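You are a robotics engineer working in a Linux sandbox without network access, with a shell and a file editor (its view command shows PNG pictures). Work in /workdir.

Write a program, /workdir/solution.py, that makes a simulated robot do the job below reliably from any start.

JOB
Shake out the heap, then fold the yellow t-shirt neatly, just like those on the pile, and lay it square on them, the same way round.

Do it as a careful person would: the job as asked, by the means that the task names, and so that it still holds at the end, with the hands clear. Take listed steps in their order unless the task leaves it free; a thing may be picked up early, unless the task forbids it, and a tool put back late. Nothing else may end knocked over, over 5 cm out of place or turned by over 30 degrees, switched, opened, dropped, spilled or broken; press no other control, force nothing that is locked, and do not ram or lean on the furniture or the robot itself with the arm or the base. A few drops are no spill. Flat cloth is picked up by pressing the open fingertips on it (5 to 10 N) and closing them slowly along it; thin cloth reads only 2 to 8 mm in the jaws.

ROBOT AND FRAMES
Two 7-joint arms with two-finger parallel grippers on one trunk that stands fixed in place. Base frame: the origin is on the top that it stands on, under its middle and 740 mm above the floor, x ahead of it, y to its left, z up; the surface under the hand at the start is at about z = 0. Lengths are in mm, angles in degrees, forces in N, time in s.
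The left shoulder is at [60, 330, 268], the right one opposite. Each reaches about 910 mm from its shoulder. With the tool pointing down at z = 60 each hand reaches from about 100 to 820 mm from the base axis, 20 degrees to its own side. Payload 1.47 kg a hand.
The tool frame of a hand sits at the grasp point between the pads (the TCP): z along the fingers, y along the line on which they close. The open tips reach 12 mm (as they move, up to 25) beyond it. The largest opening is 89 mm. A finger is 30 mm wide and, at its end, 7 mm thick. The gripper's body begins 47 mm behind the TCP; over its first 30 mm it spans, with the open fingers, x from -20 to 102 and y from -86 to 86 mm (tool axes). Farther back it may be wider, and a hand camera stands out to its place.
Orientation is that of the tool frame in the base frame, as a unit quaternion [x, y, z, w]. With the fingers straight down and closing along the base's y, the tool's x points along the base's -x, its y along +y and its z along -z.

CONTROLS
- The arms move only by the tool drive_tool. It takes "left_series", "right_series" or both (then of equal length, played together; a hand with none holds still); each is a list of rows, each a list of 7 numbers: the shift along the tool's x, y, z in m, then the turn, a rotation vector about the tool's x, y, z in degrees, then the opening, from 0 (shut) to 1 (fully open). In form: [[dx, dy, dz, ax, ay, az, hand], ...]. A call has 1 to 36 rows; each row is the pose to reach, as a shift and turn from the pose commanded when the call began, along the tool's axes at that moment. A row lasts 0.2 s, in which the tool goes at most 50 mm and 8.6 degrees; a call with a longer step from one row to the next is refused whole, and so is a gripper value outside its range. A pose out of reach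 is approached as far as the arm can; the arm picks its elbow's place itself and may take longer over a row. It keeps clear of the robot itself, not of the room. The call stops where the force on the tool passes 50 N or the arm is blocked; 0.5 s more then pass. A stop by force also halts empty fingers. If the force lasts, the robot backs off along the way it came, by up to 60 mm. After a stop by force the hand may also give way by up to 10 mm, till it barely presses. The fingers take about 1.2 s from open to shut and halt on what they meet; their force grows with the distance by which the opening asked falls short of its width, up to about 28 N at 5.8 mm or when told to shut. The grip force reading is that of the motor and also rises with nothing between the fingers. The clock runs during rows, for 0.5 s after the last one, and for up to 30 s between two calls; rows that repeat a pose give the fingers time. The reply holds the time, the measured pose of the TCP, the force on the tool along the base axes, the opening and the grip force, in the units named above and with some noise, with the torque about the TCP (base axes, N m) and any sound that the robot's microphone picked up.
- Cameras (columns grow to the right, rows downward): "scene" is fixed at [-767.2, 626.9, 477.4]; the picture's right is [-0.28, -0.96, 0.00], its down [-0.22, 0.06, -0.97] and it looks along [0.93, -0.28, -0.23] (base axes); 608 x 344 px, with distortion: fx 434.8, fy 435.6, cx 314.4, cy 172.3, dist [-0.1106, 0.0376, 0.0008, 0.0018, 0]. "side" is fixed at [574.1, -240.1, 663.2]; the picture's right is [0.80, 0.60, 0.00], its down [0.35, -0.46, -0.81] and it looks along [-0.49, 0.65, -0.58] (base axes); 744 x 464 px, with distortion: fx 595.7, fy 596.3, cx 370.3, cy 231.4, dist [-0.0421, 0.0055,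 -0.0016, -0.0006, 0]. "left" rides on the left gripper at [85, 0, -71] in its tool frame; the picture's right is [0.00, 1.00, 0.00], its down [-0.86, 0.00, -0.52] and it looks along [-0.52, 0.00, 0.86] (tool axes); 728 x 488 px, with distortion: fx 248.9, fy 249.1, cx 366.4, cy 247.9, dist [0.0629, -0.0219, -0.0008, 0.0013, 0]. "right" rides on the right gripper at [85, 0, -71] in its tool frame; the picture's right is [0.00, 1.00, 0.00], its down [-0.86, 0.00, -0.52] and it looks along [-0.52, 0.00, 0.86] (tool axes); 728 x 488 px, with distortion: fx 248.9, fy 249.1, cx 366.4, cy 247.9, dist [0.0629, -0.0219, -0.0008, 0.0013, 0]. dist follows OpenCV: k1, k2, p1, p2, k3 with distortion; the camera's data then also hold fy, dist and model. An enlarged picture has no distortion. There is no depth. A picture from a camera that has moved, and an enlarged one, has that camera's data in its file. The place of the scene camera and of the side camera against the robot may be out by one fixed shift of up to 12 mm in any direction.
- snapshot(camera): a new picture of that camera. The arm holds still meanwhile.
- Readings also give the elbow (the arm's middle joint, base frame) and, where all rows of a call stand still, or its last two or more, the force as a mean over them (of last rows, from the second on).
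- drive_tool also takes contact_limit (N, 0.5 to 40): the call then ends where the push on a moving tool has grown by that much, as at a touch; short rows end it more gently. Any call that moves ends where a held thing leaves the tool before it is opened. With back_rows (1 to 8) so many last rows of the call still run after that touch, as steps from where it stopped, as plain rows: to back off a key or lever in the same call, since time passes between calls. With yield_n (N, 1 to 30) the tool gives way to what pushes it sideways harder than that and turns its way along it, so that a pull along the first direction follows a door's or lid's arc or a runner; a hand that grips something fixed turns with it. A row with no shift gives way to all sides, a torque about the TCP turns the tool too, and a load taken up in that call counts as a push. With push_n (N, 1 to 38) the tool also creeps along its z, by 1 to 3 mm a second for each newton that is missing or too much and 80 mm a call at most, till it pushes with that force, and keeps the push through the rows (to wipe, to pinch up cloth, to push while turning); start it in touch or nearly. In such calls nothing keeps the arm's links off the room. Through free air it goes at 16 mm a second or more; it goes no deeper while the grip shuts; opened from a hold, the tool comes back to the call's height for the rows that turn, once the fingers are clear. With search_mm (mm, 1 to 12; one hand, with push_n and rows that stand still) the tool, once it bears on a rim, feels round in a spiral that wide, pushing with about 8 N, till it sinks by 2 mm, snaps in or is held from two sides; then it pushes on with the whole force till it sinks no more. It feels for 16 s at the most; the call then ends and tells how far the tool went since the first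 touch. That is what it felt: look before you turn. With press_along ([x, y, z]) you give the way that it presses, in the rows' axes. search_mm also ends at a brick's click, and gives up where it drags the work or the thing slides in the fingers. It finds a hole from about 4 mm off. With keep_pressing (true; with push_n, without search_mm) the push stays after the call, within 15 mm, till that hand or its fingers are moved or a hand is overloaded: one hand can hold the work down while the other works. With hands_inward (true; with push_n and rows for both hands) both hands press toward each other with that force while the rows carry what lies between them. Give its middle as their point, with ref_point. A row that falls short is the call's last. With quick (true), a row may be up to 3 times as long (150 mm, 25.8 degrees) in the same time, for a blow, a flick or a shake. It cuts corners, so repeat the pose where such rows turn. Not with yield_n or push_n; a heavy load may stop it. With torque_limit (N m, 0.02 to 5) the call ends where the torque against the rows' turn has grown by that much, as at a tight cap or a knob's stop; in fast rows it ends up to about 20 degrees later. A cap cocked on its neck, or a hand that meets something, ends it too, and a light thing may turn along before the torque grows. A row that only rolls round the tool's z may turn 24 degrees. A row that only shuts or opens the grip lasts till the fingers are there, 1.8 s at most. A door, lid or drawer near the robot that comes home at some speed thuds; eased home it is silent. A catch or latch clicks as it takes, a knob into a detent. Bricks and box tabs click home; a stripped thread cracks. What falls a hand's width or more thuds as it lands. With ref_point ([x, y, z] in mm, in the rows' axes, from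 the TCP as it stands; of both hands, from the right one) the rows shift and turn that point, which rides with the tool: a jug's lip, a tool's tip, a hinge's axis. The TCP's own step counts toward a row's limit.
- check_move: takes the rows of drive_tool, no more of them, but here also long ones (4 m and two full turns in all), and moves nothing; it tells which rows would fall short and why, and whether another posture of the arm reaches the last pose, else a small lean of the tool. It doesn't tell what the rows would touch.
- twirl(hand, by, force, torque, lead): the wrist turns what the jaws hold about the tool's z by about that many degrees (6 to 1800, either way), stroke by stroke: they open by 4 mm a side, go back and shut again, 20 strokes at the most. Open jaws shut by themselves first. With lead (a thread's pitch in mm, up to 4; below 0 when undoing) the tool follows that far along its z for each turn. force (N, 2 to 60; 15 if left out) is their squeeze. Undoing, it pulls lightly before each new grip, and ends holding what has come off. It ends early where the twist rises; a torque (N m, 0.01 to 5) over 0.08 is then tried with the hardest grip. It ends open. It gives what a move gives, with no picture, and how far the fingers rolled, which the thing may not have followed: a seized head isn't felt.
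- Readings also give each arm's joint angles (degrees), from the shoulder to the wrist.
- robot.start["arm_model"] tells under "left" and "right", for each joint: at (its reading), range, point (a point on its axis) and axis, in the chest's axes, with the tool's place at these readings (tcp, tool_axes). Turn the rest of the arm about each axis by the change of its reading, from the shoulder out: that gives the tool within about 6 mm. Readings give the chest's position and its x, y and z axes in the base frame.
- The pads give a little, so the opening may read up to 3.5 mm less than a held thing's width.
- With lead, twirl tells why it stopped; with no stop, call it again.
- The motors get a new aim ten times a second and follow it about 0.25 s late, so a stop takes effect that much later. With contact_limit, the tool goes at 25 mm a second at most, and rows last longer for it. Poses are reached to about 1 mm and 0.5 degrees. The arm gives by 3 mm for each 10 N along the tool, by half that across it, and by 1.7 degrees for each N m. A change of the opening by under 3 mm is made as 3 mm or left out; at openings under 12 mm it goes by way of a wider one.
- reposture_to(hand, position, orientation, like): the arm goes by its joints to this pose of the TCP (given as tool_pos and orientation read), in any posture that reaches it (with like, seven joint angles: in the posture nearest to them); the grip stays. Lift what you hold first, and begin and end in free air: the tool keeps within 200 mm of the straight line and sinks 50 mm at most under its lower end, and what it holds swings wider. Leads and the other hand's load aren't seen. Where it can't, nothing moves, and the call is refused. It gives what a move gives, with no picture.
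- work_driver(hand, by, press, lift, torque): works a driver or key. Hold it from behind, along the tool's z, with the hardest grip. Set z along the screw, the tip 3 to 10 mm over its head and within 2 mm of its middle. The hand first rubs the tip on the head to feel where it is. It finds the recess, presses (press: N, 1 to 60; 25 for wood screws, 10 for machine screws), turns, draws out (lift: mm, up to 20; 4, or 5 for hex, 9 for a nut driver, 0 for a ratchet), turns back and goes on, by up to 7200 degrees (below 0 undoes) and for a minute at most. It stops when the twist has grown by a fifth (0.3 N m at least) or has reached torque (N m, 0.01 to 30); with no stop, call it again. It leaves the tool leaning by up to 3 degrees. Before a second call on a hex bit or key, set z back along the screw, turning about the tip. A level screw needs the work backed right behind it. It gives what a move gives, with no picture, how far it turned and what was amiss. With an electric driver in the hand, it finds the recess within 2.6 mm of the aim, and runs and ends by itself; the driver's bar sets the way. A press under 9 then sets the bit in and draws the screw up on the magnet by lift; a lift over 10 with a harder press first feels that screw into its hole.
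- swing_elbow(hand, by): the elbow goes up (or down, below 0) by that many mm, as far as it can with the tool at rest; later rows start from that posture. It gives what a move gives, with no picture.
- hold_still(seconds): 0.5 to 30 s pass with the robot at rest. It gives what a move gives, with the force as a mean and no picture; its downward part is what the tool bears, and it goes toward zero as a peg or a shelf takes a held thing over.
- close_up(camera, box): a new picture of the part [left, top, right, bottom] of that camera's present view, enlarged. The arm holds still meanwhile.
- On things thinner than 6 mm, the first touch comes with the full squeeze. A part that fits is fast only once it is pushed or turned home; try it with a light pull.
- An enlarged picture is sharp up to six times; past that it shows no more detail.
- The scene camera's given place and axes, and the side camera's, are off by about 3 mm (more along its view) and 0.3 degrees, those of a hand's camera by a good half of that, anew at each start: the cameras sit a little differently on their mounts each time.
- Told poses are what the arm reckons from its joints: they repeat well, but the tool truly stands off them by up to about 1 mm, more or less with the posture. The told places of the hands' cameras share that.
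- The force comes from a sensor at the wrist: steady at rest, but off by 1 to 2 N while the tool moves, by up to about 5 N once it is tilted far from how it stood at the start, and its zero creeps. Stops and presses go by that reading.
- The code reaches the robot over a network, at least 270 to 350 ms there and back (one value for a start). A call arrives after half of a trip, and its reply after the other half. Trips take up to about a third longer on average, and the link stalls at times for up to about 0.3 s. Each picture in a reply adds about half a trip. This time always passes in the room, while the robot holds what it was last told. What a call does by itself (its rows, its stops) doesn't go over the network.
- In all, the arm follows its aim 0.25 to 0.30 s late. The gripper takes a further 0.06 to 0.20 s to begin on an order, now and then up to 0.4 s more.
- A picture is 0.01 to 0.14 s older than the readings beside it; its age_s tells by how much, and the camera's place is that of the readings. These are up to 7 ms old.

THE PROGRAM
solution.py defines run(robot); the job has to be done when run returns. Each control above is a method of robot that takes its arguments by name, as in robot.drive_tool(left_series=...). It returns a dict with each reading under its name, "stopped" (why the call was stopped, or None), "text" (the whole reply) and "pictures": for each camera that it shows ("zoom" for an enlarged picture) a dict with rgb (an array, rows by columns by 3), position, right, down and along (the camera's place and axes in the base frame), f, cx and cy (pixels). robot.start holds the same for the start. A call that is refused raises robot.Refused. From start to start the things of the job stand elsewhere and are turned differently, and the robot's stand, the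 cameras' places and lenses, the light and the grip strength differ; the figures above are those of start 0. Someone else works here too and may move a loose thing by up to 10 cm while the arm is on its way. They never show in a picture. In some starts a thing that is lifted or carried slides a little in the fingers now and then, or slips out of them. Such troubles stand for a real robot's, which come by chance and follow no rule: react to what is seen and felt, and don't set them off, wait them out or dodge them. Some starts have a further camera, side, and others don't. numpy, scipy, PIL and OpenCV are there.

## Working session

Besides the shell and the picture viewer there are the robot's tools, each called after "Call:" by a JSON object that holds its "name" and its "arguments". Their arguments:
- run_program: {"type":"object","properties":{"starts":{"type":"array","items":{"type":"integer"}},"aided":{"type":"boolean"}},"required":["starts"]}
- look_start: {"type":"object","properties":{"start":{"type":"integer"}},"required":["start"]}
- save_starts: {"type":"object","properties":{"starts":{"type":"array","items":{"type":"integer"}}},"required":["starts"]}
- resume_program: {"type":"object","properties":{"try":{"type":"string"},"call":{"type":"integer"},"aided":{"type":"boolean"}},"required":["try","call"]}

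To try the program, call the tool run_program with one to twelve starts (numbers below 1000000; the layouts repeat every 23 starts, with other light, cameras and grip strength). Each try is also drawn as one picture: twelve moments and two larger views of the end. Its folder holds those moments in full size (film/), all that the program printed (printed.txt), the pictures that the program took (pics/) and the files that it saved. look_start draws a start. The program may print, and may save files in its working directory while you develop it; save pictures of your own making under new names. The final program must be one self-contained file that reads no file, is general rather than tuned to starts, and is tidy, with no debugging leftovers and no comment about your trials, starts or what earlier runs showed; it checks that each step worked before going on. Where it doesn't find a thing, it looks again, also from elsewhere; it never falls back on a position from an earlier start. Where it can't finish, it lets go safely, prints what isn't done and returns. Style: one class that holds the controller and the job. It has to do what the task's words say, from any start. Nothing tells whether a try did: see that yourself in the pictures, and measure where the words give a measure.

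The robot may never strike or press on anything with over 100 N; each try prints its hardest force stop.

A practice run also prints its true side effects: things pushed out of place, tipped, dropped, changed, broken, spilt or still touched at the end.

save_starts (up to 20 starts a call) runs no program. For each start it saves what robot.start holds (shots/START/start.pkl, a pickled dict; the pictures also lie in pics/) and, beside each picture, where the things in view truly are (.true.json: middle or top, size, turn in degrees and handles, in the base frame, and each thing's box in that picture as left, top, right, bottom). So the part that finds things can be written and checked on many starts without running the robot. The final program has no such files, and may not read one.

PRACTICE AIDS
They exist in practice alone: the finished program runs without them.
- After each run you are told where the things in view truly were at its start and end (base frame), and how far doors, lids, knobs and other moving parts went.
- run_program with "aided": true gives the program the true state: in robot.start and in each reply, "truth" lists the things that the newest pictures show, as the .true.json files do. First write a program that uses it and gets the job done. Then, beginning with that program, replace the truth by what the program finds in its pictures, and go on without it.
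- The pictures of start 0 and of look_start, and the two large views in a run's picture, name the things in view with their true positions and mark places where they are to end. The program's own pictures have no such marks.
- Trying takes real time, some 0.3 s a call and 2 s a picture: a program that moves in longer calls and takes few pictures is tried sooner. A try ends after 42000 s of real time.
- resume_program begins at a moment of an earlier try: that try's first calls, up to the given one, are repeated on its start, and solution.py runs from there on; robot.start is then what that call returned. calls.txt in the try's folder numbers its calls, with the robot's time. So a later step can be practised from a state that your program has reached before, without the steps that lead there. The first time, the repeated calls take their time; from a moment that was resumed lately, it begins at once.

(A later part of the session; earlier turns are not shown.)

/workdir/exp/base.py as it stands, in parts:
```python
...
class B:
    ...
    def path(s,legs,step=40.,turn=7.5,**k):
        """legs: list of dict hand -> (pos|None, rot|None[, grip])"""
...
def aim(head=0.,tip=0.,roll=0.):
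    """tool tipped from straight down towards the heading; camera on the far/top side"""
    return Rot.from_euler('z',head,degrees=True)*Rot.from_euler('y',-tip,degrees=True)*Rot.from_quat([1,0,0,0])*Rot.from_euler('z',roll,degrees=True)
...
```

View /workdir/viz/t.png

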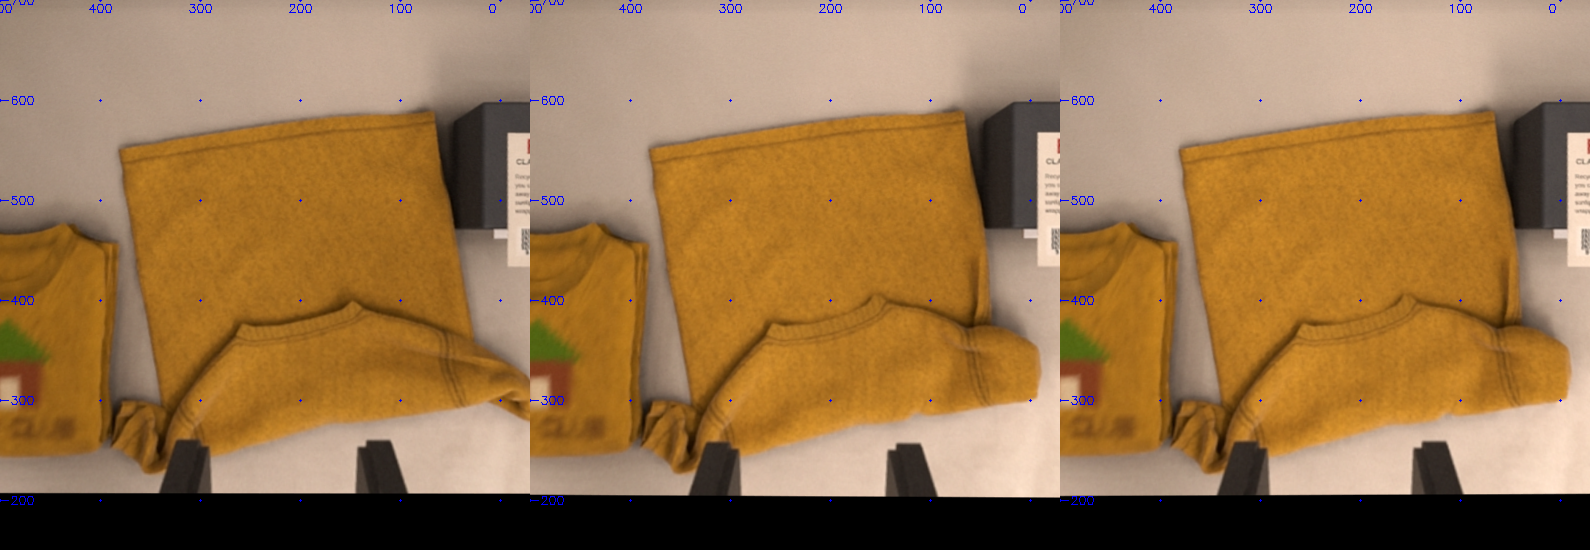

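```bash
cd /workdir && ls && ls runs && cat exp/base.py
```

```text
exp
pics
runs
shots
solution.py
start0
tools
viz
003_start7
004_start7
004_start8
005_start7
006_start7
007_start7
008_start7
import time, json, pickle, os
import numpy as np, cv2
from scipy.spatial.transform import Rotation as Rot, Slerp
L,R='left','right'
def down(yaw=0.,pitch=0.,roll=0.):
    """fingers down; yaw about z; pitch>0 tips the fingers away from the camera side (forward)"""
    return Rot.from_euler('z',yaw,degrees=True)*Rot.from_euler('y',-pitch,degrees=True)*Rot.from_euler('x',roll,degrees=True)*Rot.from_quat([0,1,0,0])
class B:
    def __init__(s,robot):
        s.r=robot; s.st=robot.start; s.t0=time.time()
        s.grip={h:(1.0 if s.st[h+'_gripper_width']>85 else (0.0 if s.st[h+'_gripper_width']<15 else s.st[h+'_gripper_width']/89)) for h in (L,R)}
        s.n=0
    def pos(s,h): return np.array(s.st[h+'_tool_pos'],float)
    def rot(s,h): return Rot.from_quat(s.st[h+'_orientation'])
    def log(s,tag=''):
        st=s.st
        print(f"[{s.n} {st['time_s']:.1f}s real {time.time()-s.t0:.0f}] {tag} {(st.get('stopped') or '')[:40]} "+' | '.join(f"{h[0]} {np.round(st[h+'_tool_pos']).astype(int).tolist()} F{st[h+'_contact_force']} w{st[h+'_gripper_width']} g{st[h+'_grasp_force']}" for h in (L,R)),flush=True)
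    def call(s,name,**k):
        out=getattr(s.r,name)(**k); s.n+=1
        if 'left_tool_pos' in out: s.st=out
        return out
    def shirt(s):
        for t in s.st.get('truth',[]) if isinstance(s.st.get('truth'),list) else s.st.get('truth',{}).get('things',[]):
            if t['name']=='yellow t-shirt': return t
    def play(s,tracks,**k):
        """tracks: hand -> list of (pos, rot, grip), one a row"""
        n=len(next(iter(tracks.values())))
        for i in range(0,n,36):
            a={}
            for h,tr in tracks.items():
                p0,r0=s.pos(h),s.rot(h)
                a[h+'_series']=[[*(r0.inv().apply(p-p0)/1000).tolist(),*(r0.inv()*r).as_rotvec(degrees=True).tolist(),float(g)] for p,r,g in tr[i:i+36]]
                s.grip[h]=tr[i:i+36][-1][2]
            s.call('drive_tool',**a,**k)
            if s.st.get('stopped'): break
        return s.st
    def path(s,legs,step=40.,turn=7.5,**k):
        """legs: list of dict hand -> (pos|None, rot|None[, grip])"""
        hands=[h for h in (L,R) if any(h in l for l in legs)]
        cur={h:(s.pos(h),s.rot(h),s.grip[h]) for h in hands}
        tr={h:[] for h in hands}
        for leg in legs:
            goal={}
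            for h in hands:
                g=list(leg.get(h,()))+[None]*3
                goal[h]=(cur[h][0] if g[0] is None else np.array(g[0],float),cur[h][1] if g[1] is None else g[1],cur[h][2] if g[2] is None else g[2])
            n=leg.get('n',1)
            for h in hands:
                n=max(n,int(np.ceil(np.linalg.norm(goal[h][0]-cur[h][0])/leg.get('step',step))),int(np.ceil(np.degrees((cur[h][1].inv()*goal[h][1]).magnitude())/leg.get('turn',turn))))
            for h in hands:
                rv=(cur[h][1].inv()*goal[h][1]).as_rotvec()
                for i in range(1,n+1):
                    f=i/n
                    tr[h].append((cur[h][0]+f*(goal[h][0]-cur[h][0]),cur[h][1]*Rot.from_rotvec(rv*f),cur[h][2]+f*(goal[h][2]-cur[h][2])))
            cur=goal
        return s.play(tr,**k)
    def go(s,h,p=None,r=None,g=None,**k): return s.path([{h:(p,r,g)}],**k)
    def snap(s,c): 
        o=s.call('snapshot',camera=c); return o['pictures'][c]
    def touch(s,h,depth=40,lim=4):
        return s.go(h,s.pos(h)+s.rot(h).apply([0,0,depth]),step=5,contact_limit=lim)
    def pinch(s,h,push=7,n=10):
        p,r=s.pos(h),s.rot(h); g0=s.grip[h]
        s.play({h:[(p,r,g0)]*2+[(p,r,g0*(1-(i+1)/n)) for i in range(n)]+[(p,r,0)]*2},push_n=push)
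def aim(head=0.,tip=0.,roll=0.):
    """tool tipped from straight down towards the heading; camera on the far/top side"""
    return Rot.from_euler('z',head,degrees=True)*Rot.from_euler('y',-tip,degrees=True)*Rot.from_quat([1,0,0,0])*Rot.from_euler('z',roll,degrees=True)
def brief(b):
    t=b.shirt(); f=lambda a:np.array(a).astype(int).tolist()
    if t: print('   T own',f(t['own_corners']),'neck',f(t['neck']),'open',t['lies_open'],'top',t['top_z'],{k:v for k,v in t.items() if k not in('name','box','own_corners','neck','lies_open','top_z','centre','corners')},[l for l in b.st['text'].split('\n') if 'reach' in l or 'sound' in l or 'heard' in l],flush=True)
def look(b,h,c,height=420,head=0,zoom=True):
    r=aim(head,12); ax=r.apply([0,0,1]); cam=np.array([c[0],c[1],height])
    b.go(h,cam-r.apply([85,0,-71]),r,1.0,step=48,turn=8.4); b.snap(h)
    if zoom: b.call('close_up',camera=h,box=[146,10,586,305])
def quickpinch(b,hands,push=7):
    b.play({h:[(b.pos(h),b.rot(h),b.grip[h])]*2+[(b.pos(h),b.rot(h),0)] for h in hands},push_n=push)
def lean(head,to,ang):
    """camera towards `head`; fingers tipped by ang towards the heading `to`"""
    t=np.radians(to); return Rot.from_rotvec(np.radians(ang)*np.array([np.sin(t),-np.cos(t),0]))*aim(head,0)
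def T(p,r,g=None): return (np.array(p,float)-r.apply([0,0,23]),r,g)
def grab(b,spec,w=30,push=7):
    b.path([{h:T([*p,70],r,w/89) for h,(p,r) in spec.items()},{h:T([*p,9],r) for h,(p,r) in spec.items()}|{'step':30}]); b.log('down')
    b.play({h:[(b.pos(h),b.rot(h),b.grip[h])]*1+[(b.pos(h),b.rot(h),0)] for h in spec},push_n=push); b.log('pinch')
```

```bash
cd /workdir && for f in exp/e2.py exp/e3.py exp/e4.py exp/e5.py exp/e6.py; do echo "#### $f"; cat $f; done; cat tools/geo.py tools/top.py tools/sheet.py tools/kin.py
```

```text
#### exp/e2.py
SG={L:1,R:-1}; OTHER={L:R,R:L}
def lowest(b):
    c=np.array(b.shirt()['own_corners']); i=c[:,2].argmin(); return i,c[i]
def regrasp(b,h):
    """h takes the lowest tip"""
    sg=SG[h]; o=OTHER[h]
    for k in range(3):
        b.call('hold_still',seconds=0.5); print(lowest(b))
    i,c=lowest(b)
    hd=np.degrees(np.arctan2(c[1]-sg*330,c[0]-60)); r=aim(hd,70); ax=r.apply([0,0,1])
    g=c+[0,0,22]
    b.go(h,g-ax*170,r,1.0); b.log('pre'); brief(b); b.snap(h)
    i,c=lowest(b); g=c+[0,0,22]
    b.go(h,g-ax*70); b.snap(h); brief(b)
    b.go(h,g+ax*5,step=25); b.snap(h); brief(b)
    b.go(h,g=0); b.log('closed'); brief(b); b.snap(h)
    return np.linalg.norm(b.pos(h)-b.pos(o))
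def run(robot):
    b=B(robot)
    t=b.shirt(); c=np.array(t['centre'])
    b.path([{L:([400,280,380],down(-45)),R:([430,-250,400],down(-45))},{L:([400,250,380],aim()),R:([430,-250,400],aim())}]); b.log('home'); brief(b); b.snap(L); b.snap(R)
    b.go(L,[c[0],c[1],110],aim(),0.6); b.go(L,[c[0],c[1],45]); b.log('down'); brief(b)
    b.go(L,g=0); b.log('closed')
    b.path([{L:([c[0]+30,c[1],400],)},{L:([420,180,760],aim(-20,60))}]); b.log('hang'); brief(b)
    d=regrasp(b,R); print('length',d)
    w=0.4*d
    b.path([{L:([420,w,680],aim(-30,55)),R:([420,-w,680],aim(30,55))}]); b.log('level'); brief(b)
    b.go(L,g=1); b.log('released'); brief(b)
    b.path([{L:([400,300,560],aim(-30,55)),R:([420,-180,790],aim(20,65))}]); b.log('hang2'); brief(b)
    d=regrasp(b,L); print('length',d)
    w=0.48*d
    b.path([{L:([420,w,600],aim(-30,45)),R:([420,-w,600],aim(30,45))}]); b.log('level'); brief(b)
    b.snap('scene'); b.snap('side'); b.snap(L); b.snap(R)
#### exp/e3.py
def run(robot):
    b=B(robot); b.grip={L:0,R:0}
    b.path([{L:([490,328,340],aim(-30,25)),R:([490,-98,340],aim(30,40))},{L:([270,230,40],aim(-25,0)),R:([230,-90,230],aim(50,25)),'step':30}]); b.log('laid'); brief(b)
    b.go(L,g=0.6); b.path([{L:([300,230,150],)}]); b.log('released'); brief(b)
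    look(b,L,[400,200]); b.log('look'); brief(b); b.snap('scene')
    t=b.shirt(); c=np.array(t['own_corners']); tip=c[2]; u=np.array(t['neck'])-tip; u[2]=0; u/=np.linalg.norm(u)
    g=tip+u*25
    ang=np.degrees(np.arctan2(u[1],u[0])); ang=(ang+90)%180-90
    print('grasp',g,ang)
    b.path([{L:([g[0],g[1],80],aim(ang,0),0.45)},{L:([g[0],g[1],32],)}]); b.touch(L,25,3); b.log('touch')
    quickpinch(b,[L]); b.log('pinch'); b.snap(L)
    b.path([{L:([g[0],g[1],120],)},{L:([420,200,300],aim(-30,20)),R:([350,-120,330],aim(30,30))},{L:([420,185,560],aim(-30,30)),R:([420,-185,560],aim(30,30))}]); b.log('up'); brief(b)
    b.snap(L); b.snap(R); b.snap('scene')
#### exp/e4.py
def run(robot):
    b=B(robot); b.grip={L:0,R:0}
    b.path([{L:([560,435,470],aim(-10,25)),R:([560,60,470],aim(30,30))},{L:([580,440,375],),R:([600,65,375],)},{L:([265,350,40],aim(0,-10)),R:([300,-20,40],aim(30,0)),'step':35}]); b.log('laid'); brief(b)
    b.path([{L:(None,None,0.5),R:(None,None,0.5)}]); b.path([{L:([300,350,150],aim(0,0)),R:([300,-20,150],)},{L:([360,220,330],aim(0,12),1),R:([300,-250,300],aim(0,10))}]); b.log('released'); brief(b)
    look(b,L,[420,200],480); b.log('look'); brief(b); b.snap('scene')
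#### exp/e5.py
def run(robot):
    b=B(robot); b.grip={L:1,R:0.5}
    b.path([{L:([520,130,200],aim(90,0),0.35),R:([300,-30,200],aim(0,0),0.35)}])
    grab(b,{L:([563,92],aim(96,0)),R:([300,-12],aim(6,0))}); b.snap(L); b.snap(R)
    b.path([{L:T([575,130,100],aim(60,0)),R:T([295,50,130],aim(20,0))},{L:T([590,200,420],aim(0,25)),R:T([295,200,480],lean(20,60,35))}]); b.log('hang'); brief(b)
    b.call('hold_still',seconds=1); brief(b); b.snap(L); b.snap(R); b.snap('scene'); b.snap('side')
    yc=240; vs,vh=195,130; xs,xh=315,610
    def at(v,lead):
        return {L:T([xh,yc+v+lead,vh-v+4],aim(0,15)),R:T([xs,yc+v+lead,vs-v+4],lean(20,60,30))}
    b.path([at(-225,10),at(-150,15)|{'step':30},at(80,20)|{'step':35}]); b.log('laid'); brief(b); b.snap(L); b.snap(R)
    legs=[]
    for a in (100,125,150,172):
        c,s=np.cos(np.radians(a)),np.sin(np.radians(a)); t=(a-90)/82
        legs.append({L:T([xh,yc+90+(vh-90)*c,10+(vh-90)*s*0.9],lean(0,90,25*t)),R:T([xs,yc+90+(vs-90)*c,10+(vs-90)*s*0.9],lean(20-20*t,60+30*t,30)),'step':25})
    b.path(legs); b.log('folded'); brief(b); b.snap(L); b.snap(R)
    b.path([{L:(None,None,0.25),R:(None,None,0.25)}])
    b.path([{h:(b.pos(h)+[0,-30,25],) for h in (L,R)},{h:(b.pos(h)+[0,-40,120],) for h in (L,R)},{L:([380,230,380],aim(0,12),1),R:([300,-200,300],aim(0,10))}]); b.log('released'); brief(b)
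    look(b,L,[430,200],480); b.snap('scene')
#### exp/e6.py
def own(b): return np.array(b.shirt()['own_corners'],float)[:,:2]
def view(b,tag):
    b.path([{L:([400,220,410],aim(0,14),0.35),R:([330,-130,250],aim(0,0),0.35)}],step=48,turn=8.4); b.log(tag); brief(b)
    b.call('close_up',camera=L,box=[146,0,586,295])
def release(b,hands,away):
    b.path([{h:(None,None,0.2) for h in hands}])
    b.path([{h:(b.pos(h)+np.array(away)*20+[0,0,20],) for h in hands},{h:(b.pos(h)+np.array(away)*30+[0,0,110],) for h in hands}])
def flap(b,spec,yf,sg,tilt=25):
    """spec: hand -> (x, y of the inner finger); fold at yf; sg: side the flap is on"""
    legs=[]
    for a in (30,60,90,120,150,175):
        c,s=np.cos(np.radians(a)),np.sin(np.radians(a)); t=max(0,(a-60)/115)
        legs.append({h:T([x,yf+(y-yf)*c,10+abs(y-yf)*s*0.85+6*t],lean(0,90*sg,tilt*t)) for h,(x,y) in spec.items()}|{'step':25})
    b.path(legs); b.log('folded'); release(b,list(spec),[0,-sg,0])
def run(robot):
    b=B(robot); b.grip={L:1,R:0.5}
    b.path([{L:([500,340,200],aim(96,0),0.35),R:([520,80,200],aim(96,0),0.35)}])
    grab(b,{L:([533,357],aim(96,0)),R:([565,89],aim(96,0))})
    yc=222; hw=134
    def at(x,z): return {L:T([x,yc+hw,z],aim(90,0)),R:T([x,yc-hw,z],lean(90,50,12))}
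    b.path([at(530,100),at(400,270),at(290,430)]); b.log('hang'); brief(b)
    b.path([at(290,470),at(290,400),at(290,400),at(290,470),at(290,470),at(290,400),at(290,400),at(270,450)],step=140,quick=True); b.log('shaken'); brief(b)
    b.snap('scene'); b.snap(L); b.snap(R)
    b.path([at(215,420),at(250,365)|{'step':30},at(560,62)|{'step':35},at(603,10)|{'step':20}]); b.log('laid'); brief(b)
    release(b,[L,R],[1,0,0]); view(b,'flat')
    c=own(b); hr,hl=c[0],c[1]; sl,sr=c[2],c[3]
    if hr[1]>hl[1]: hr,hl,sl,sr=hl,hr,sr,sl
    yc=(hr[1]+hl[1])/2; print('yc',yc)
    pr=sr+[12,28]; ph=hr+[-20,20]
    b.path([{L:([ph[0],ph[1]+30,170],aim(0,0)),R:([pr[0],pr[1],170],aim(0,0))}])
    grab(b,{L:(ph,aim(0,0)),R:(pr,aim(0,0))})
    flap(b,{L:(ph[0],ph[1]+13),R:(pr[0],pr[1]+13)},yc-92,-1); view(b,'right flap')
    c=own(b); p=[hl[0]-250,yc+140]
    b.path([{L:([p[0],p[1],170],aim(0,0))}]); grab(b,{L:(p,aim(0,0))})
    flap(b,{L:(p[0],p[1]-13)},yc+92,1); view(b,'left armpit')
import numpy as np,cv2,json
def project(cam,P):
    P=np.asarray(P,float); d=P-np.asarray(cam['position'])
    z=d@np.asarray(cam['along']); x=d@np.asarray(cam['right'])/z; y=d@np.asarray(cam['down'])/z
    k1,k2,p1,p2,k3=cam.get('dist',[0]*5)
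    r2=x*x+y*y; g=1+k1*r2+k2*r2*r2+k3*r2**3
    xd=x*g+2*p1*x*y+p2*(r2+2*x*x); yd=y*g+p1*(r2+2*y*y)+2*p2*x*y
    u=cam['f']*xd+cam['cx']; v=cam.get('fy',cam['f'])*yd+cam['cy']
    bad=(z<=1)|(r2>3.6)
    return np.where(bad,-1e4,u),np.where(bad,-1e4,v)
def ortho(cam,xr=(-100,800),yr=(-600,800),z=0,res=1.5):
    # rows: x descending (far on top), cols: y descending (left on left)
    xs=np.arange(xr[1],xr[0],-res); ys=np.arange(yr[1],yr[0],-res)
    X,Y=np.meshgrid(xs,ys,indexing='ij')
    u,v=project(cam,np.stack([X,Y,np.full_like(X,z)],-1))
    return cv2.remap(cam['rgb'],u.astype(np.float32),v.astype(np.float32),cv2.INTER_LINEAR)
def grid(im,xr,yr,res,step=100):
    im=np.ascontiguousarray(im)
    for x in range(int(np.ceil(xr[0]/step))*step,xr[1]+1,step):
        r=int((xr[1]-x)/res); cv2.line(im,(0,r),(8,r),(0,0,255),1); cv2.putText(im,str(x),(10,r+4),0,0.4,(0,0,255),1)
        for y in range(int(np.ceil(yr[0]/step))*step,yr[1]+1,step):
            c=int((yr[1]-y)/res); cv2.circle(im,(c,r),1,(0,0,255),-1)
    for y in range(int(np.ceil(yr[0]/step))*step,yr[1]+1,step):
        c=int((yr[1]-y)/res); cv2.putText(im,str(y),(c-12,12),0,0.4,(0,0,255),1)
    return im
def load(path):
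    cam=json.load(open(path[:-4]+'.json')); cam['rgb']=cv2.imread(path)[:,:,::-1].copy(); return cam
import sys; sys.path.insert(0,'/workdir/tools')
from geo import *
# top.py out cols x0 x1 y0 y1 res files
out=sys.argv[1]; cols=int(sys.argv[2]); x0,x1,y0,y1=map(int,sys.argv[3:7]); res=float(sys.argv[7])
ims=[grid(ortho(load(f),(x0,x1),(y0,y1),4,res),(x0,x1),(y0,y1),res,50 if res<0.9 else 100) for f in sys.argv[8:]]
while len(ims)%cols: ims.append(np.zeros_like(ims[0]))
cv2.imwrite(out,np.vstack([np.hstack(ims[i:i+cols]) for i in range(0,len(ims),cols)])[:,:,::-1])
import sys,glob,cv2,numpy as np,os
# sheet.py out cols width files...
out,cols,w=sys.argv[1],int(sys.argv[2]),int(sys.argv[3]); h=int(w*0.67)
ims=[]
for f in sys.argv[4:]:
    im=cv2.imread(f)
    if im is None: continue
    s=min(w/im.shape[1],h/im.shape[0]); im=cv2.resize(im,None,fx=s,fy=s,interpolation=cv2.INTER_AREA)
    c=np.zeros((h,w,3),np.uint8); c[:im.shape[0],:im.shape[1]]=im[:h,:w]
    p=f.split('/'); cv2.putText(c,(p[1][4:] if len(p)>2 else '')+' '+os.path.basename(f)[:-4],(4,14),0,0.45,(0,0,255),1); ims.append(c)
while len(ims)%cols: ims.append(np.zeros_like(ims[0]))
cv2.imwrite(out,np.vstack([np.hstack(ims[i:i+cols]) for i in range(0,len(ims),cols)]))
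import numpy as np,pickle,sys
from scipy.spatial.transform import Rotation as Rot
sys.path.insert(0,'/workdir/exp')
from base import down
ST=pickle.load(open('/workdir/shots/7/start.pkl','rb'))
class Arm:
    def __init__(s,h,st=ST):
        m=st['arm_model'][h]; s.q0=np.radians(m['at']); s.lim=np.radians(m['range'])
        s.P=np.array(m['point'])+[0,0,268]; s.A=np.array(m['axis']); s.A/=np.linalg.norm(s.A,axis=1)[:,None]
        s.tcp=np.array(m['tcp'])+[0,0,268]; s.R0=Rot.from_matrix(np.array(m['tool_axes']).T).as_matrix()
    def fk(s,q):
        Rm=np.eye(3); t=np.zeros(3); P=[];A=[]
        for i in range(7):
            p=Rm@s.P[i]+t; a=Rm@s.A[i]; P.append(p);A.append(a)
            Ri=Rot.from_rotvec(a*(q[i]-s.q0[i])).as_matrix()
            Rm=Ri@Rm; t=Ri@(t-p)+p
        return Rm@s.tcp+t,Rm@s.R0,np.array(P),np.array(A)
    def ik(s,p,R,q,it=60):
        q=q.copy(); R=R.as_matrix()
        for _ in range(it):
            t,Rm,P,A=s.fk(q)
            e=np.r_[(p-t)/300,Rot.from_matrix(R@Rm.T).as_rotvec()]
            J=np.vstack([np.cross(A,t-P).T/300,A.T])
            Ji=J.T@np.linalg.inv(J@J.T+1e-3*np.eye(6))
            mid=s.lim.mean(1); half=(s.lim[:,1]-s.lim[:,0])/2
            g=-((q-mid)/half)**9*0.1-0.2*q*np.array([0,0,1,0,.5,0,0])
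            dq=Ji@e+(np.eye(7)-np.linalg.pinv(J)@J)@g
            q=np.clip(q+dq*min(1,0.3/np.abs(dq).max()),s.lim[:,0],s.lim[:,1])
        t,Rm,P,A=s.fk(q)
        return q,np.linalg.norm(p-t),np.degrees(Rot.from_matrix(R@Rm.T).magnitude()),P
    def solve(s,p,R,sg):
        best=None; p=np.array(p,float); hd=np.arctan2(p[1]-s.P[0][1],p[0]-60)*(-1 if sg>0 else 1)
        for q6 in (80,0,-50):
            for q7 in (0,):
                q=np.radians([0,0,0,100,0,q6,q7]); q[0]=hd
                r=s.ik(p,R,q,80); c=r[1]+r[2]+abs(r[0][2])+abs(r[0][4])
                if best is None or c<best[0]: best=(c,r)
        return best[1]
if __name__=='__main__':
    np.set_printoptions(precision=0,suppress=True,linewidth=200)
    for h in ['left','right']:
        a=Arm(h); print(h,a.fk(np.zeros(7))[2],a.fk(np.zeros(7))[0],a.fk(np.zeros(7))[1])
    a=Arm('left'); print(a.fk(np.radians([-70.0, -37.6, 39.5, 65.5, 39.4, 119.1, 174.2]))[0])
    a=Arm('right'); print(a.fk(np.radians([101.4, -115.8, -39.6, 143.6, -53.5, 93.5, -175.3]))[0])
```

View /workdir/start0/pics/000_side.png

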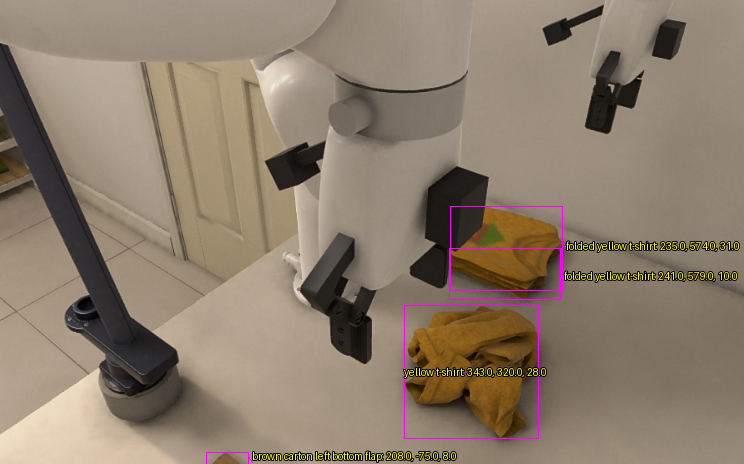

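```bash
cd /workdir && cat runs/008_start7/printed.txt | cut -c1-260; cat runs/008_start7/calls.txt | tail -32 | cut -c1-200; ls runs/008_start7 runs/008_start7/pics runs/006_start7/pics; cat shots/7/pics/000_left.true.json | head -c 3000
```

```text
[2 124.0s real 4] down  l [511, 345, 164] F[-0.4, -0.2, -0.1] w31.2 g0.0 | r [522, 78, 200] F[0.3, 0.0, 0.4] w31.2 g0.0
[3 126.0s real 5] pinch  l [511, 345, 159] F[-0.1, -0.3, 0.1] w0.0 g18.0 | r [522, 78, 194] F[0.2, 0.0, 0.4] w0.0 g19.0
[4 130.3s real 9] hang  l [290, 355, 454] F[0.0, -0.3, -0.1] w0.0 g18.0 | r [287, 84, 451] F[0.0, -0.1, 0.4] w0.0 g19.2
   T own [[580, 72, 2], [551, 384, 4], [286, 345, 15], [300, -19, 1]] neck [380, 203, 11] open 0.69 top 39.0 {} []
[5 132.8s real 12] shaken  l [270, 356, 473] F[0.1, -0.1, -0.3] w0.0 g18.7 | r [268, 84, 473] F[0.2, 0.0, 0.5] w0.0 g19.4
   T own [[580, 72, 2], [551, 384, 4], [286, 345, 15], [300, -19, 1]] neck [380, 203, 11] open 0.69 top 39.0 {} []
[9 140.8s real 25] laid  l [603, 357, 33] F[-0.3, -0.3, -0.1] w0.0 g18.1 | r [599, 87, 34] F[0.1, 0.1, 0.5] w0.0 g19.3
   T own [[580, 72, 2], [551, 384, 4], [286, 345, 15], [300, -19, 1]] neck [380, 203, 11] open 0.69 top 40.0 {} []
[12 148.6s real 46] flat  l [401, 220, 410] F[0.2, 0.1, 0.1] w32.0 g0.1 | r [328, -129, 250] F[0.3, 0.2, 0.5] w32.0 g0.0
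   T own [[580, 72, 2], [551, 384, 4], [286, 345, 15], [300, -19, 1]] neck [380, 203, 11] open 0.69 top 40.0 {} []
yc 228.0
[15 154.6s real 57] down stopped in row 6 (left hand): the force  l [559, 91, 47] F[-1.0, 1.0, 2.2] w31.6 g0.0 | r [312, 10, 46] F[0.4, -0.1, 0.4] w30.0 g0.0
[16 158.1s real 93] pinch  l [560, 92, 40] F[-3.7, 3.1, 7.1] w0.0 g20.5 | r [312, 10, 33] F[-0.2, -0.1, 6.3] w2.4 g24.8
[17 161.4s real 124] folded  l [560, 131, 56] F[0.1, -0.1, 0.1] w0.0 g20.4 | r [312, 110, 122] F[0.5, 0.1, 0.4] w2.4 g25.4
[20 168.3s real 138] right flap  l [400, 220, 410] F[0.1, 0.0, -0.1] w32.0 g0.0 | r [329, -130, 249] F[0.3, 0.1, 0.5] w31.6 g0.1
   T own [[580, 72, 2], [551, 384, 4], [286, 345, 15], [341, 23, 3]] neck [380, 205, 6] open 0.68 top 50.0 {} []
[23 173.5s real 145] down stopped in row 5 (left hand): the force  l [301, 368, 65] F[-0.8, -0.6, 1.1] w28.8 g0.1 | r [330, -130, 250] F[0.2, 0.1, 0.4] w31.6 g0.1
[24 175.3s real 151] pinch  l [301, 368, 60] F[0.0, 0.0, 0.1] w0.0 g20.7 | r [330, -130, 250] F[0.1, 0.2, 0.5] w31.6 g0.1
[25 177.7s real 158] folded  l [301, 275, 40] F[0.1, 0.0, 0.2] w0.0 g20.4 | r [330, -130, 250] F[0.2, 0.1, 0.5] w31.6 g0.0
[28 183.8s real 176] left armpit  l [400, 219, 409] F[0.1, -0.1, 0.0] w31.6 g0.1 | r [330, -130, 250] F[0.3, 0.3, 0.5] w31.6 g0.1
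   T own [[580, 72, 2], [551, 384, 4], [287, 345, 15], [341, 23, 3]] neck [380, 205, 6] open 0.68 top 50.0 {} []
57 117.0 s snapshot
58 117.5 s close_up
59 118.1 s snapshot
60 122.9 s drive_tool
61 124.0 s drive_tool
62 126.0 s drive_tool
63 130.3 s drive_tool
64 132.8 s drive_tool
65 133.2 s snapshot
66 133.8 s snapshot
67 134.5 s snapshot
68 140.8 s drive_tool
69 143.1 s drive_tool
70 144.9 s drive_tool
71 148.6 s drive_tool
72 148.9 s close_up
73 152.4 s drive_tool
74 154.6 s drive_tool
75 158.1 s drive_tool
76 161.4 s drive_tool
77 163.9 s drive_tool
78 165.2 s drive_tool
79 168.3 s drive_tool
80 168.7 s close_up
81 171.5 s drive_tool
82 173.5 s drive_tool
83 175.3 s drive_tool
84 177.7 s drive_tool
85 179.2 s drive_tool
86 181.0 s drive_tool
87 183.8 s drive_tool
88 184.2 s close_up
runs/006_start7/pics:
070_scene.json
070_scene.png
077_left.json
077_left.png
078_zoom.json
078_zoom.png
079_scene.json
079_scene.png

runs/008_start7:
calls.txt
film
film.png
pics
printed.txt
solution.py

runs/008_start7/pics:
082_scene.json
082_scene.png
090_scene.json
090_scene.png
091_left.json
091_left.png
092_right.json
092_right.png
099_zoom.json
099_zoom.png
109_zoom.json
109_zoom.png
118_zoom.json
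118_zoom.png
{"time_s": 0.0, "things": [{"name": "yellow t-shirt", "centre": [266.0, 172.0, 28.0], "corners": [[267.0, 60.0, 11.0], [388.0, 142.0, 8.0], [255.0, 272.0, 38.0], [164.0, 236.0, 13.0]], "top_z": 73.0, "own_corners": [[201.0, 181.0, 2.0], [242.0, 99.0, 2.0], [276.0, 76.0, 1.0], [210.0, 247.0, 1.0]], "lies_open": 0.2, "neck": [368.0, 167.0, 2.0], "box": [38, 16, 219, 192]}, {"name": "address label", "centre": [495.0, -10.0, 75.0], "size": [76.0, 114.0, 0.0], "yaw": -90.0, "tilt": 0, "foot_top_z": [75.0, 76.0], "box": [28, 234, 113, 290]}, {"name": "label feeder", "centre": [521.0, -10.0, 38.0], "size": [120.0, 118.0, 75.0], "yaw": -90.0, "tilt": 0, "foot_top_z": [0.0, 75.0], "box": [31, 231, 160, 300]}, {"name": "folded yellow t-shirt", "centre": [365.0, 474.0, 31.0], "size": [189.0, 229.0, 21.0], "yaw": -89.0, "tilt": 0, "foot_top_z": [21.0, 42.0], "box": [293, 102, 412, 241]}, {"name": "brown carton left top flap", "centre": [382.0, -175.0, 8.0], "handles": [[415.0, -175.0, 8.0]], "moves": "turns", "axis": [0.0, 1.0, -0.03], "pivot": [342.0, -175.0, 8.0], "now": 0.0, "shut_open": [90.0, 0.0], "box": [-64, 163, 40, 212]}, {"name": "folded yellow t-shirt", "centre": [371.0, 474.0, 10.0], "size": [189.0, 229.0, 21.0], "yaw": -89.0, "tilt": 0, "foot_top_z": [-2.0, 22.0], "box": [317, 101, 397, 105]}, {"name": "brown carton front top flap", "centre": [386.0, -205.0, 2.0], "handles": [[419.0, -205.0, 2.0]], "moves": "turns", "axis": [0.0, -1.0, 0.0], "pivot": [346.0, -205.0, 2.0], "now": 0.0, "shut_open": [90.0, 0.0], "box": [-63, 165, 43, 212]}, {"name": "brown carton left wall", "centre": [295.0, -175.0, 8.0], "moves": "turns", "axis": [-1.0, 0.0, 0.0], "pivot": [295.0, -255.0, 10.0], "now": 2.0, "shut_open": [90.0, 0.0], "box": [-65, 96, 13, 170]}, {"name": "brown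 carton", "centre": [295.0, -205.0, 2.0], "size": [220.0, 101.0, 4.0], "yaw": -90.0, "tilt": 0, "foot_top_z": [0.0, 4.0], "box": [-30, 93, 18, 167]}, {"name": "brown carton left bottom flap", "centre": [207.0, -175.0, 8.0], "handles": [[175.0, -201.0, 9.0]], "moves": "turns", "axis": [0.0, -1.0, 0.03], "pivot": [248.0, -175.0, 8.0], "now": 0.0, "shut_open": [90.0, 0.0], "box": [-55, 36, -13, 111]}, {"name": "brown carton front bottom flap", "centre": [204.0, -205.0, 2.0], "handles": [[171.0, -169.0, 2.0]], "moves": "turns", "axis": [0.0, 1.0, 0.0], "pivot": [244.0, -205.0, 2.0], "now": 0.0, "shut_open": [90.0, 0.0], "box": [-55, 33, -12, 108]}]}
```

```bash
cd /workdir && cat > exp/e7.py <<'EOF'
def run(robot):
    b=B(robot); b.grip={L:1,R:0.5}
    b.path([{L:([500,340,200],aim(96,0),0.35),R:([520,80,200],aim(96,0),0.35)}])
    print(b.st['text'][:1500].split('truth')[0]); print(b.st['left_joint angles'],b.st['right_joint angles'])
    b.path([{L:([533,357,93],),R:([565,89,93],)}])
    print(b.st['text'][:1500].split('truth')[0]); print(b.st['stopped'], list(b.st.keys()))
EOF
cat exp/base.py exp/e7.py > solution.py
```

```text
(no output)
```

Call:
{"name": "resume_program", "arguments": {"try": "runs/006_start7", "call": 59, "aided": true}}

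```text
start 7: the program ran to its end; ended at 125 s after 2 calls; force stops 0; side effects: none; picture: runs/009_start7/film.png
truly, at the start (base frame, mm): yellow t-shirt middle [266.0, 172.0, 28.0], its own corners (two of the hem, then the upper outer ends) [[201.0, 181.0, 2.0], [242.0, 99.0, 2.0], [276.0, 76.0, 1.0], [210.0, 247.0, 1.0]], the middle of its top edge [368.0, 167.0, 2.0], 20% lying open; address label middle [495.0, -10.0, 75.0], turned -90.0 degrees; label feeder middle [521.0, -10.0, 38.0], turned -90.0 degrees; folded yellow t-shirt middle [365.0, 474.0, 31.0], turned -89.0 degrees; brown carton left top flap middle [382.0, -175.0, 8.0], turned to 0.0 degrees (shut 90.0, open 0.0); folded yellow t-shirt middle [371.0, 474.0, 10.0], turned -89.0 degrees; brown carton front top flap middle [386.0, -205.0, 2.0], turned to 0.0 degrees (shut 90.0, open 0.0); brown carton left wall middle [295.0, -175.0, 8.0], turned to 2.0 degrees (shut 90.0, open 0.0); brown carton middle [295.0, -205.0, 2.0], turned -90.0 degrees; brown carton left bottom flap middle [207.0, -175.0, 8.0], turned to 0.0 degrees (shut 90.0, open 0.0); brown carton front bottom flap middle [204.0, -205.0, 2.0], turned to 0.0 degrees (shut 90.0, open 0.0)
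truly, at the end (base frame, mm): yellow t-shirt middle [375.0, 193.0, 8.0], its own corners (two of the hem, then the upper outer ends) [[580.0, 72.0, 2.0], [551.0, 384.0, 4.0], [286.0, 345.0, 15.0], [300.0, -19.0, 1.0]], the middle of its top edge [380.0, 203.0, 11.0], 69% lying open; address label middle [495.0, -10.0, 75.0], turned -90.0 degrees; label feeder middle [521.0, -10.0, 38.0], turned -90.0 degrees; folded yellow t-shirt middle [366.0, 476.0, 31.0], turned -90.0 degrees; folded yellow t-shirt middle [371.0, 474.0, 10.0], turned -90.0 degrees; brown carton left top flap middle [382.0, -175.0, 8.0], turned to 0.0 degrees (shut 90.0, open 0.0); brown carton front top flap middle [386.0, -205.0, 2.0], turned to 0.0 degrees (shut 90.0, open 0.0); brown carton left wall middle [295.0, -175.0, 8.0], turned to 2.0 degrees (shut 90.0, open 0.0); brown carton middle [295.0, -205.0, 2.0], turned -90.0 degrees; brown carton left bottom flap middle [207.0, -175.0, 8.0], turned to 0.0 degrees (shut 90.0, open 0.0)
truly, parts that move: brown carton left top flap turns from 90 (shut) to 0 (open) degrees: 0 at the start, 0 to 0 on the way, 0 at the end; brown carton front top flap turns from 90 (shut) to 0 (open) degrees: 0 at the start, 0 to 0 on the way, 0 at the end; brown carton left wall turns from 90 (shut) to 0 (open) degrees: 2 at the start, 2 to 2 on the way, 2 at the end; brown carton left bottom flap turns from 90 (shut) to 0 (open) degrees: 0 at the start, 0 to 0 on the way, 0 at the end; brown carton front bottom flap turns from 90 (shut) to 0 (open) degrees: 0 at the start, 0 to 0 on the way, 0 at the end; brown carton back wall turns from 90 (shut) to 0 (open) degrees: 178 at the start, 178 to 178 on the way, 178 at the end; brown carton back top flap turns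 from 90 (shut) to 0 (open) degrees: 0 at the start, 0 to 0 on the way, 0 at the end; brown carton back bottom flap turns from 90 (shut) to 0 (open) degrees: 0 at the start, 0 to 0 on the way, 0 at the end
time_s: 122.9
left_tool_pos: [500.0, 339.3, 199.2]
left_orientation: [0.668, 0.744, -0.003, 0.002]
left_contact_force: [0.1, 0.0, 0.1]
left_moment: [0.0, 0.02, -0.01]
left_gripper_width: 31.2
left_grasp_force: 0.0
left_joint angles: [-41.3, -4.8, 39.1, 126.0, 4.0, 57.9, 91.8]
left_elbow: [94.1, 316.0, 563.1]
right_tool_pos: [522.0, 77.3, 200.3]
right_orientation: [0.672, 0.741, 0.004, 0.001]
right_contact_force: [0.4, 0.0, 0.4]
right_moment: [0.0, 0.05, 0.0]
right_gripper_width: 30.8
right_grasp_force: 0.0
right_joint angles: [175.2, -65.7, -90.9, 77.0, -66.4, 94.2, -22.6]
right_elbow: [331.2, -300.1, 388.2]
left joints allow a turn about the tool's z of: [260.0, -80.0]
right joints allow a turn about the tool's z of: [0.0, 0.0]
chest position: [0.1, -0.0, 267.9]
chest axes: [[1.0, 0.0, 0.0], [0.0, 1.0, 0.0], [0.0, 0.0, 1.0]]
[-41.3, -4.8, 39.1, 126.0, 4.0, 57.9, 91.8] [175.2, -65.7, -90.9, 77.0, -66.4, 94.2, -22.6]
time_s: 124.8
left_tool_pos: [511.6, 346.1, 165.0]
left_orientation: [0.668, 0.744, -0.003, 0.002]
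left_contact_force: [0.0, 0.0, -0.2]
left_moment: [0.0, 0.0, -0.01]
left_gripper_width: 31.2
left_grasp_force: 0.0
left_joint angles: [-41.2, 1.3, 39.1, 126.7, -0.5, 52.4, 94.5]
left_elbow: [118.0, 335.9, 559.9]
right_tool_pos: [521.9, 77.3, 200.2]
right_orientation: [0.672, 0.741, 0.004, 0.001]
right_contact_force: [0.3, 0.2, 0.3]
right_moment: [-0.02, 0.04, 0.0]
right_gripper_width: 30.8
right_grasp_force: 0.0
right_joint angles: [175.2, -65.7, -90.9, 77.0, -66.4, 94.2, -22.6]
right_elbow: [331.2, -300.1, 388.2]
right hand out of reach, approached as far as the arm can: row 1 (row 1: joint 1 at its end (1 is at the shoulder); short by 39.0 mm and 0.0 degrees)
left joints allow a turn about the tool's z of: [270.0, -80.0]
right joints allow a turn about the tool's z of: [190.0, -150.0]
chest position: [0.1, -0.0, 267.9]
chest axes: [[1.0, 0.0, 0.0], [0.0, 1.0, 0.0], [0.0, 0.0, 1.0]]
None ['stopped', 'text', 'time_s', 'left_tool_pos', 'left_orientation', 'left_contact_force', 'left_moment', 'left_gripper_width', 'left_grasp_force', 'left_joint angles', 'left_elbow', 'right_tool_pos', 'right_orientation', 'right_contact_force', 'right_moment', 'right_gripper_width', 'right_grasp_force', 'right_joint angles', 'right_elbow', 'right hand out of reach, approached as far as the arm can', "left joints allow a turn about the tool's z of", "right joints allow a turn about the tool's z of", 'chest position', 'chest axes', 'truth', 'pictures']
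```

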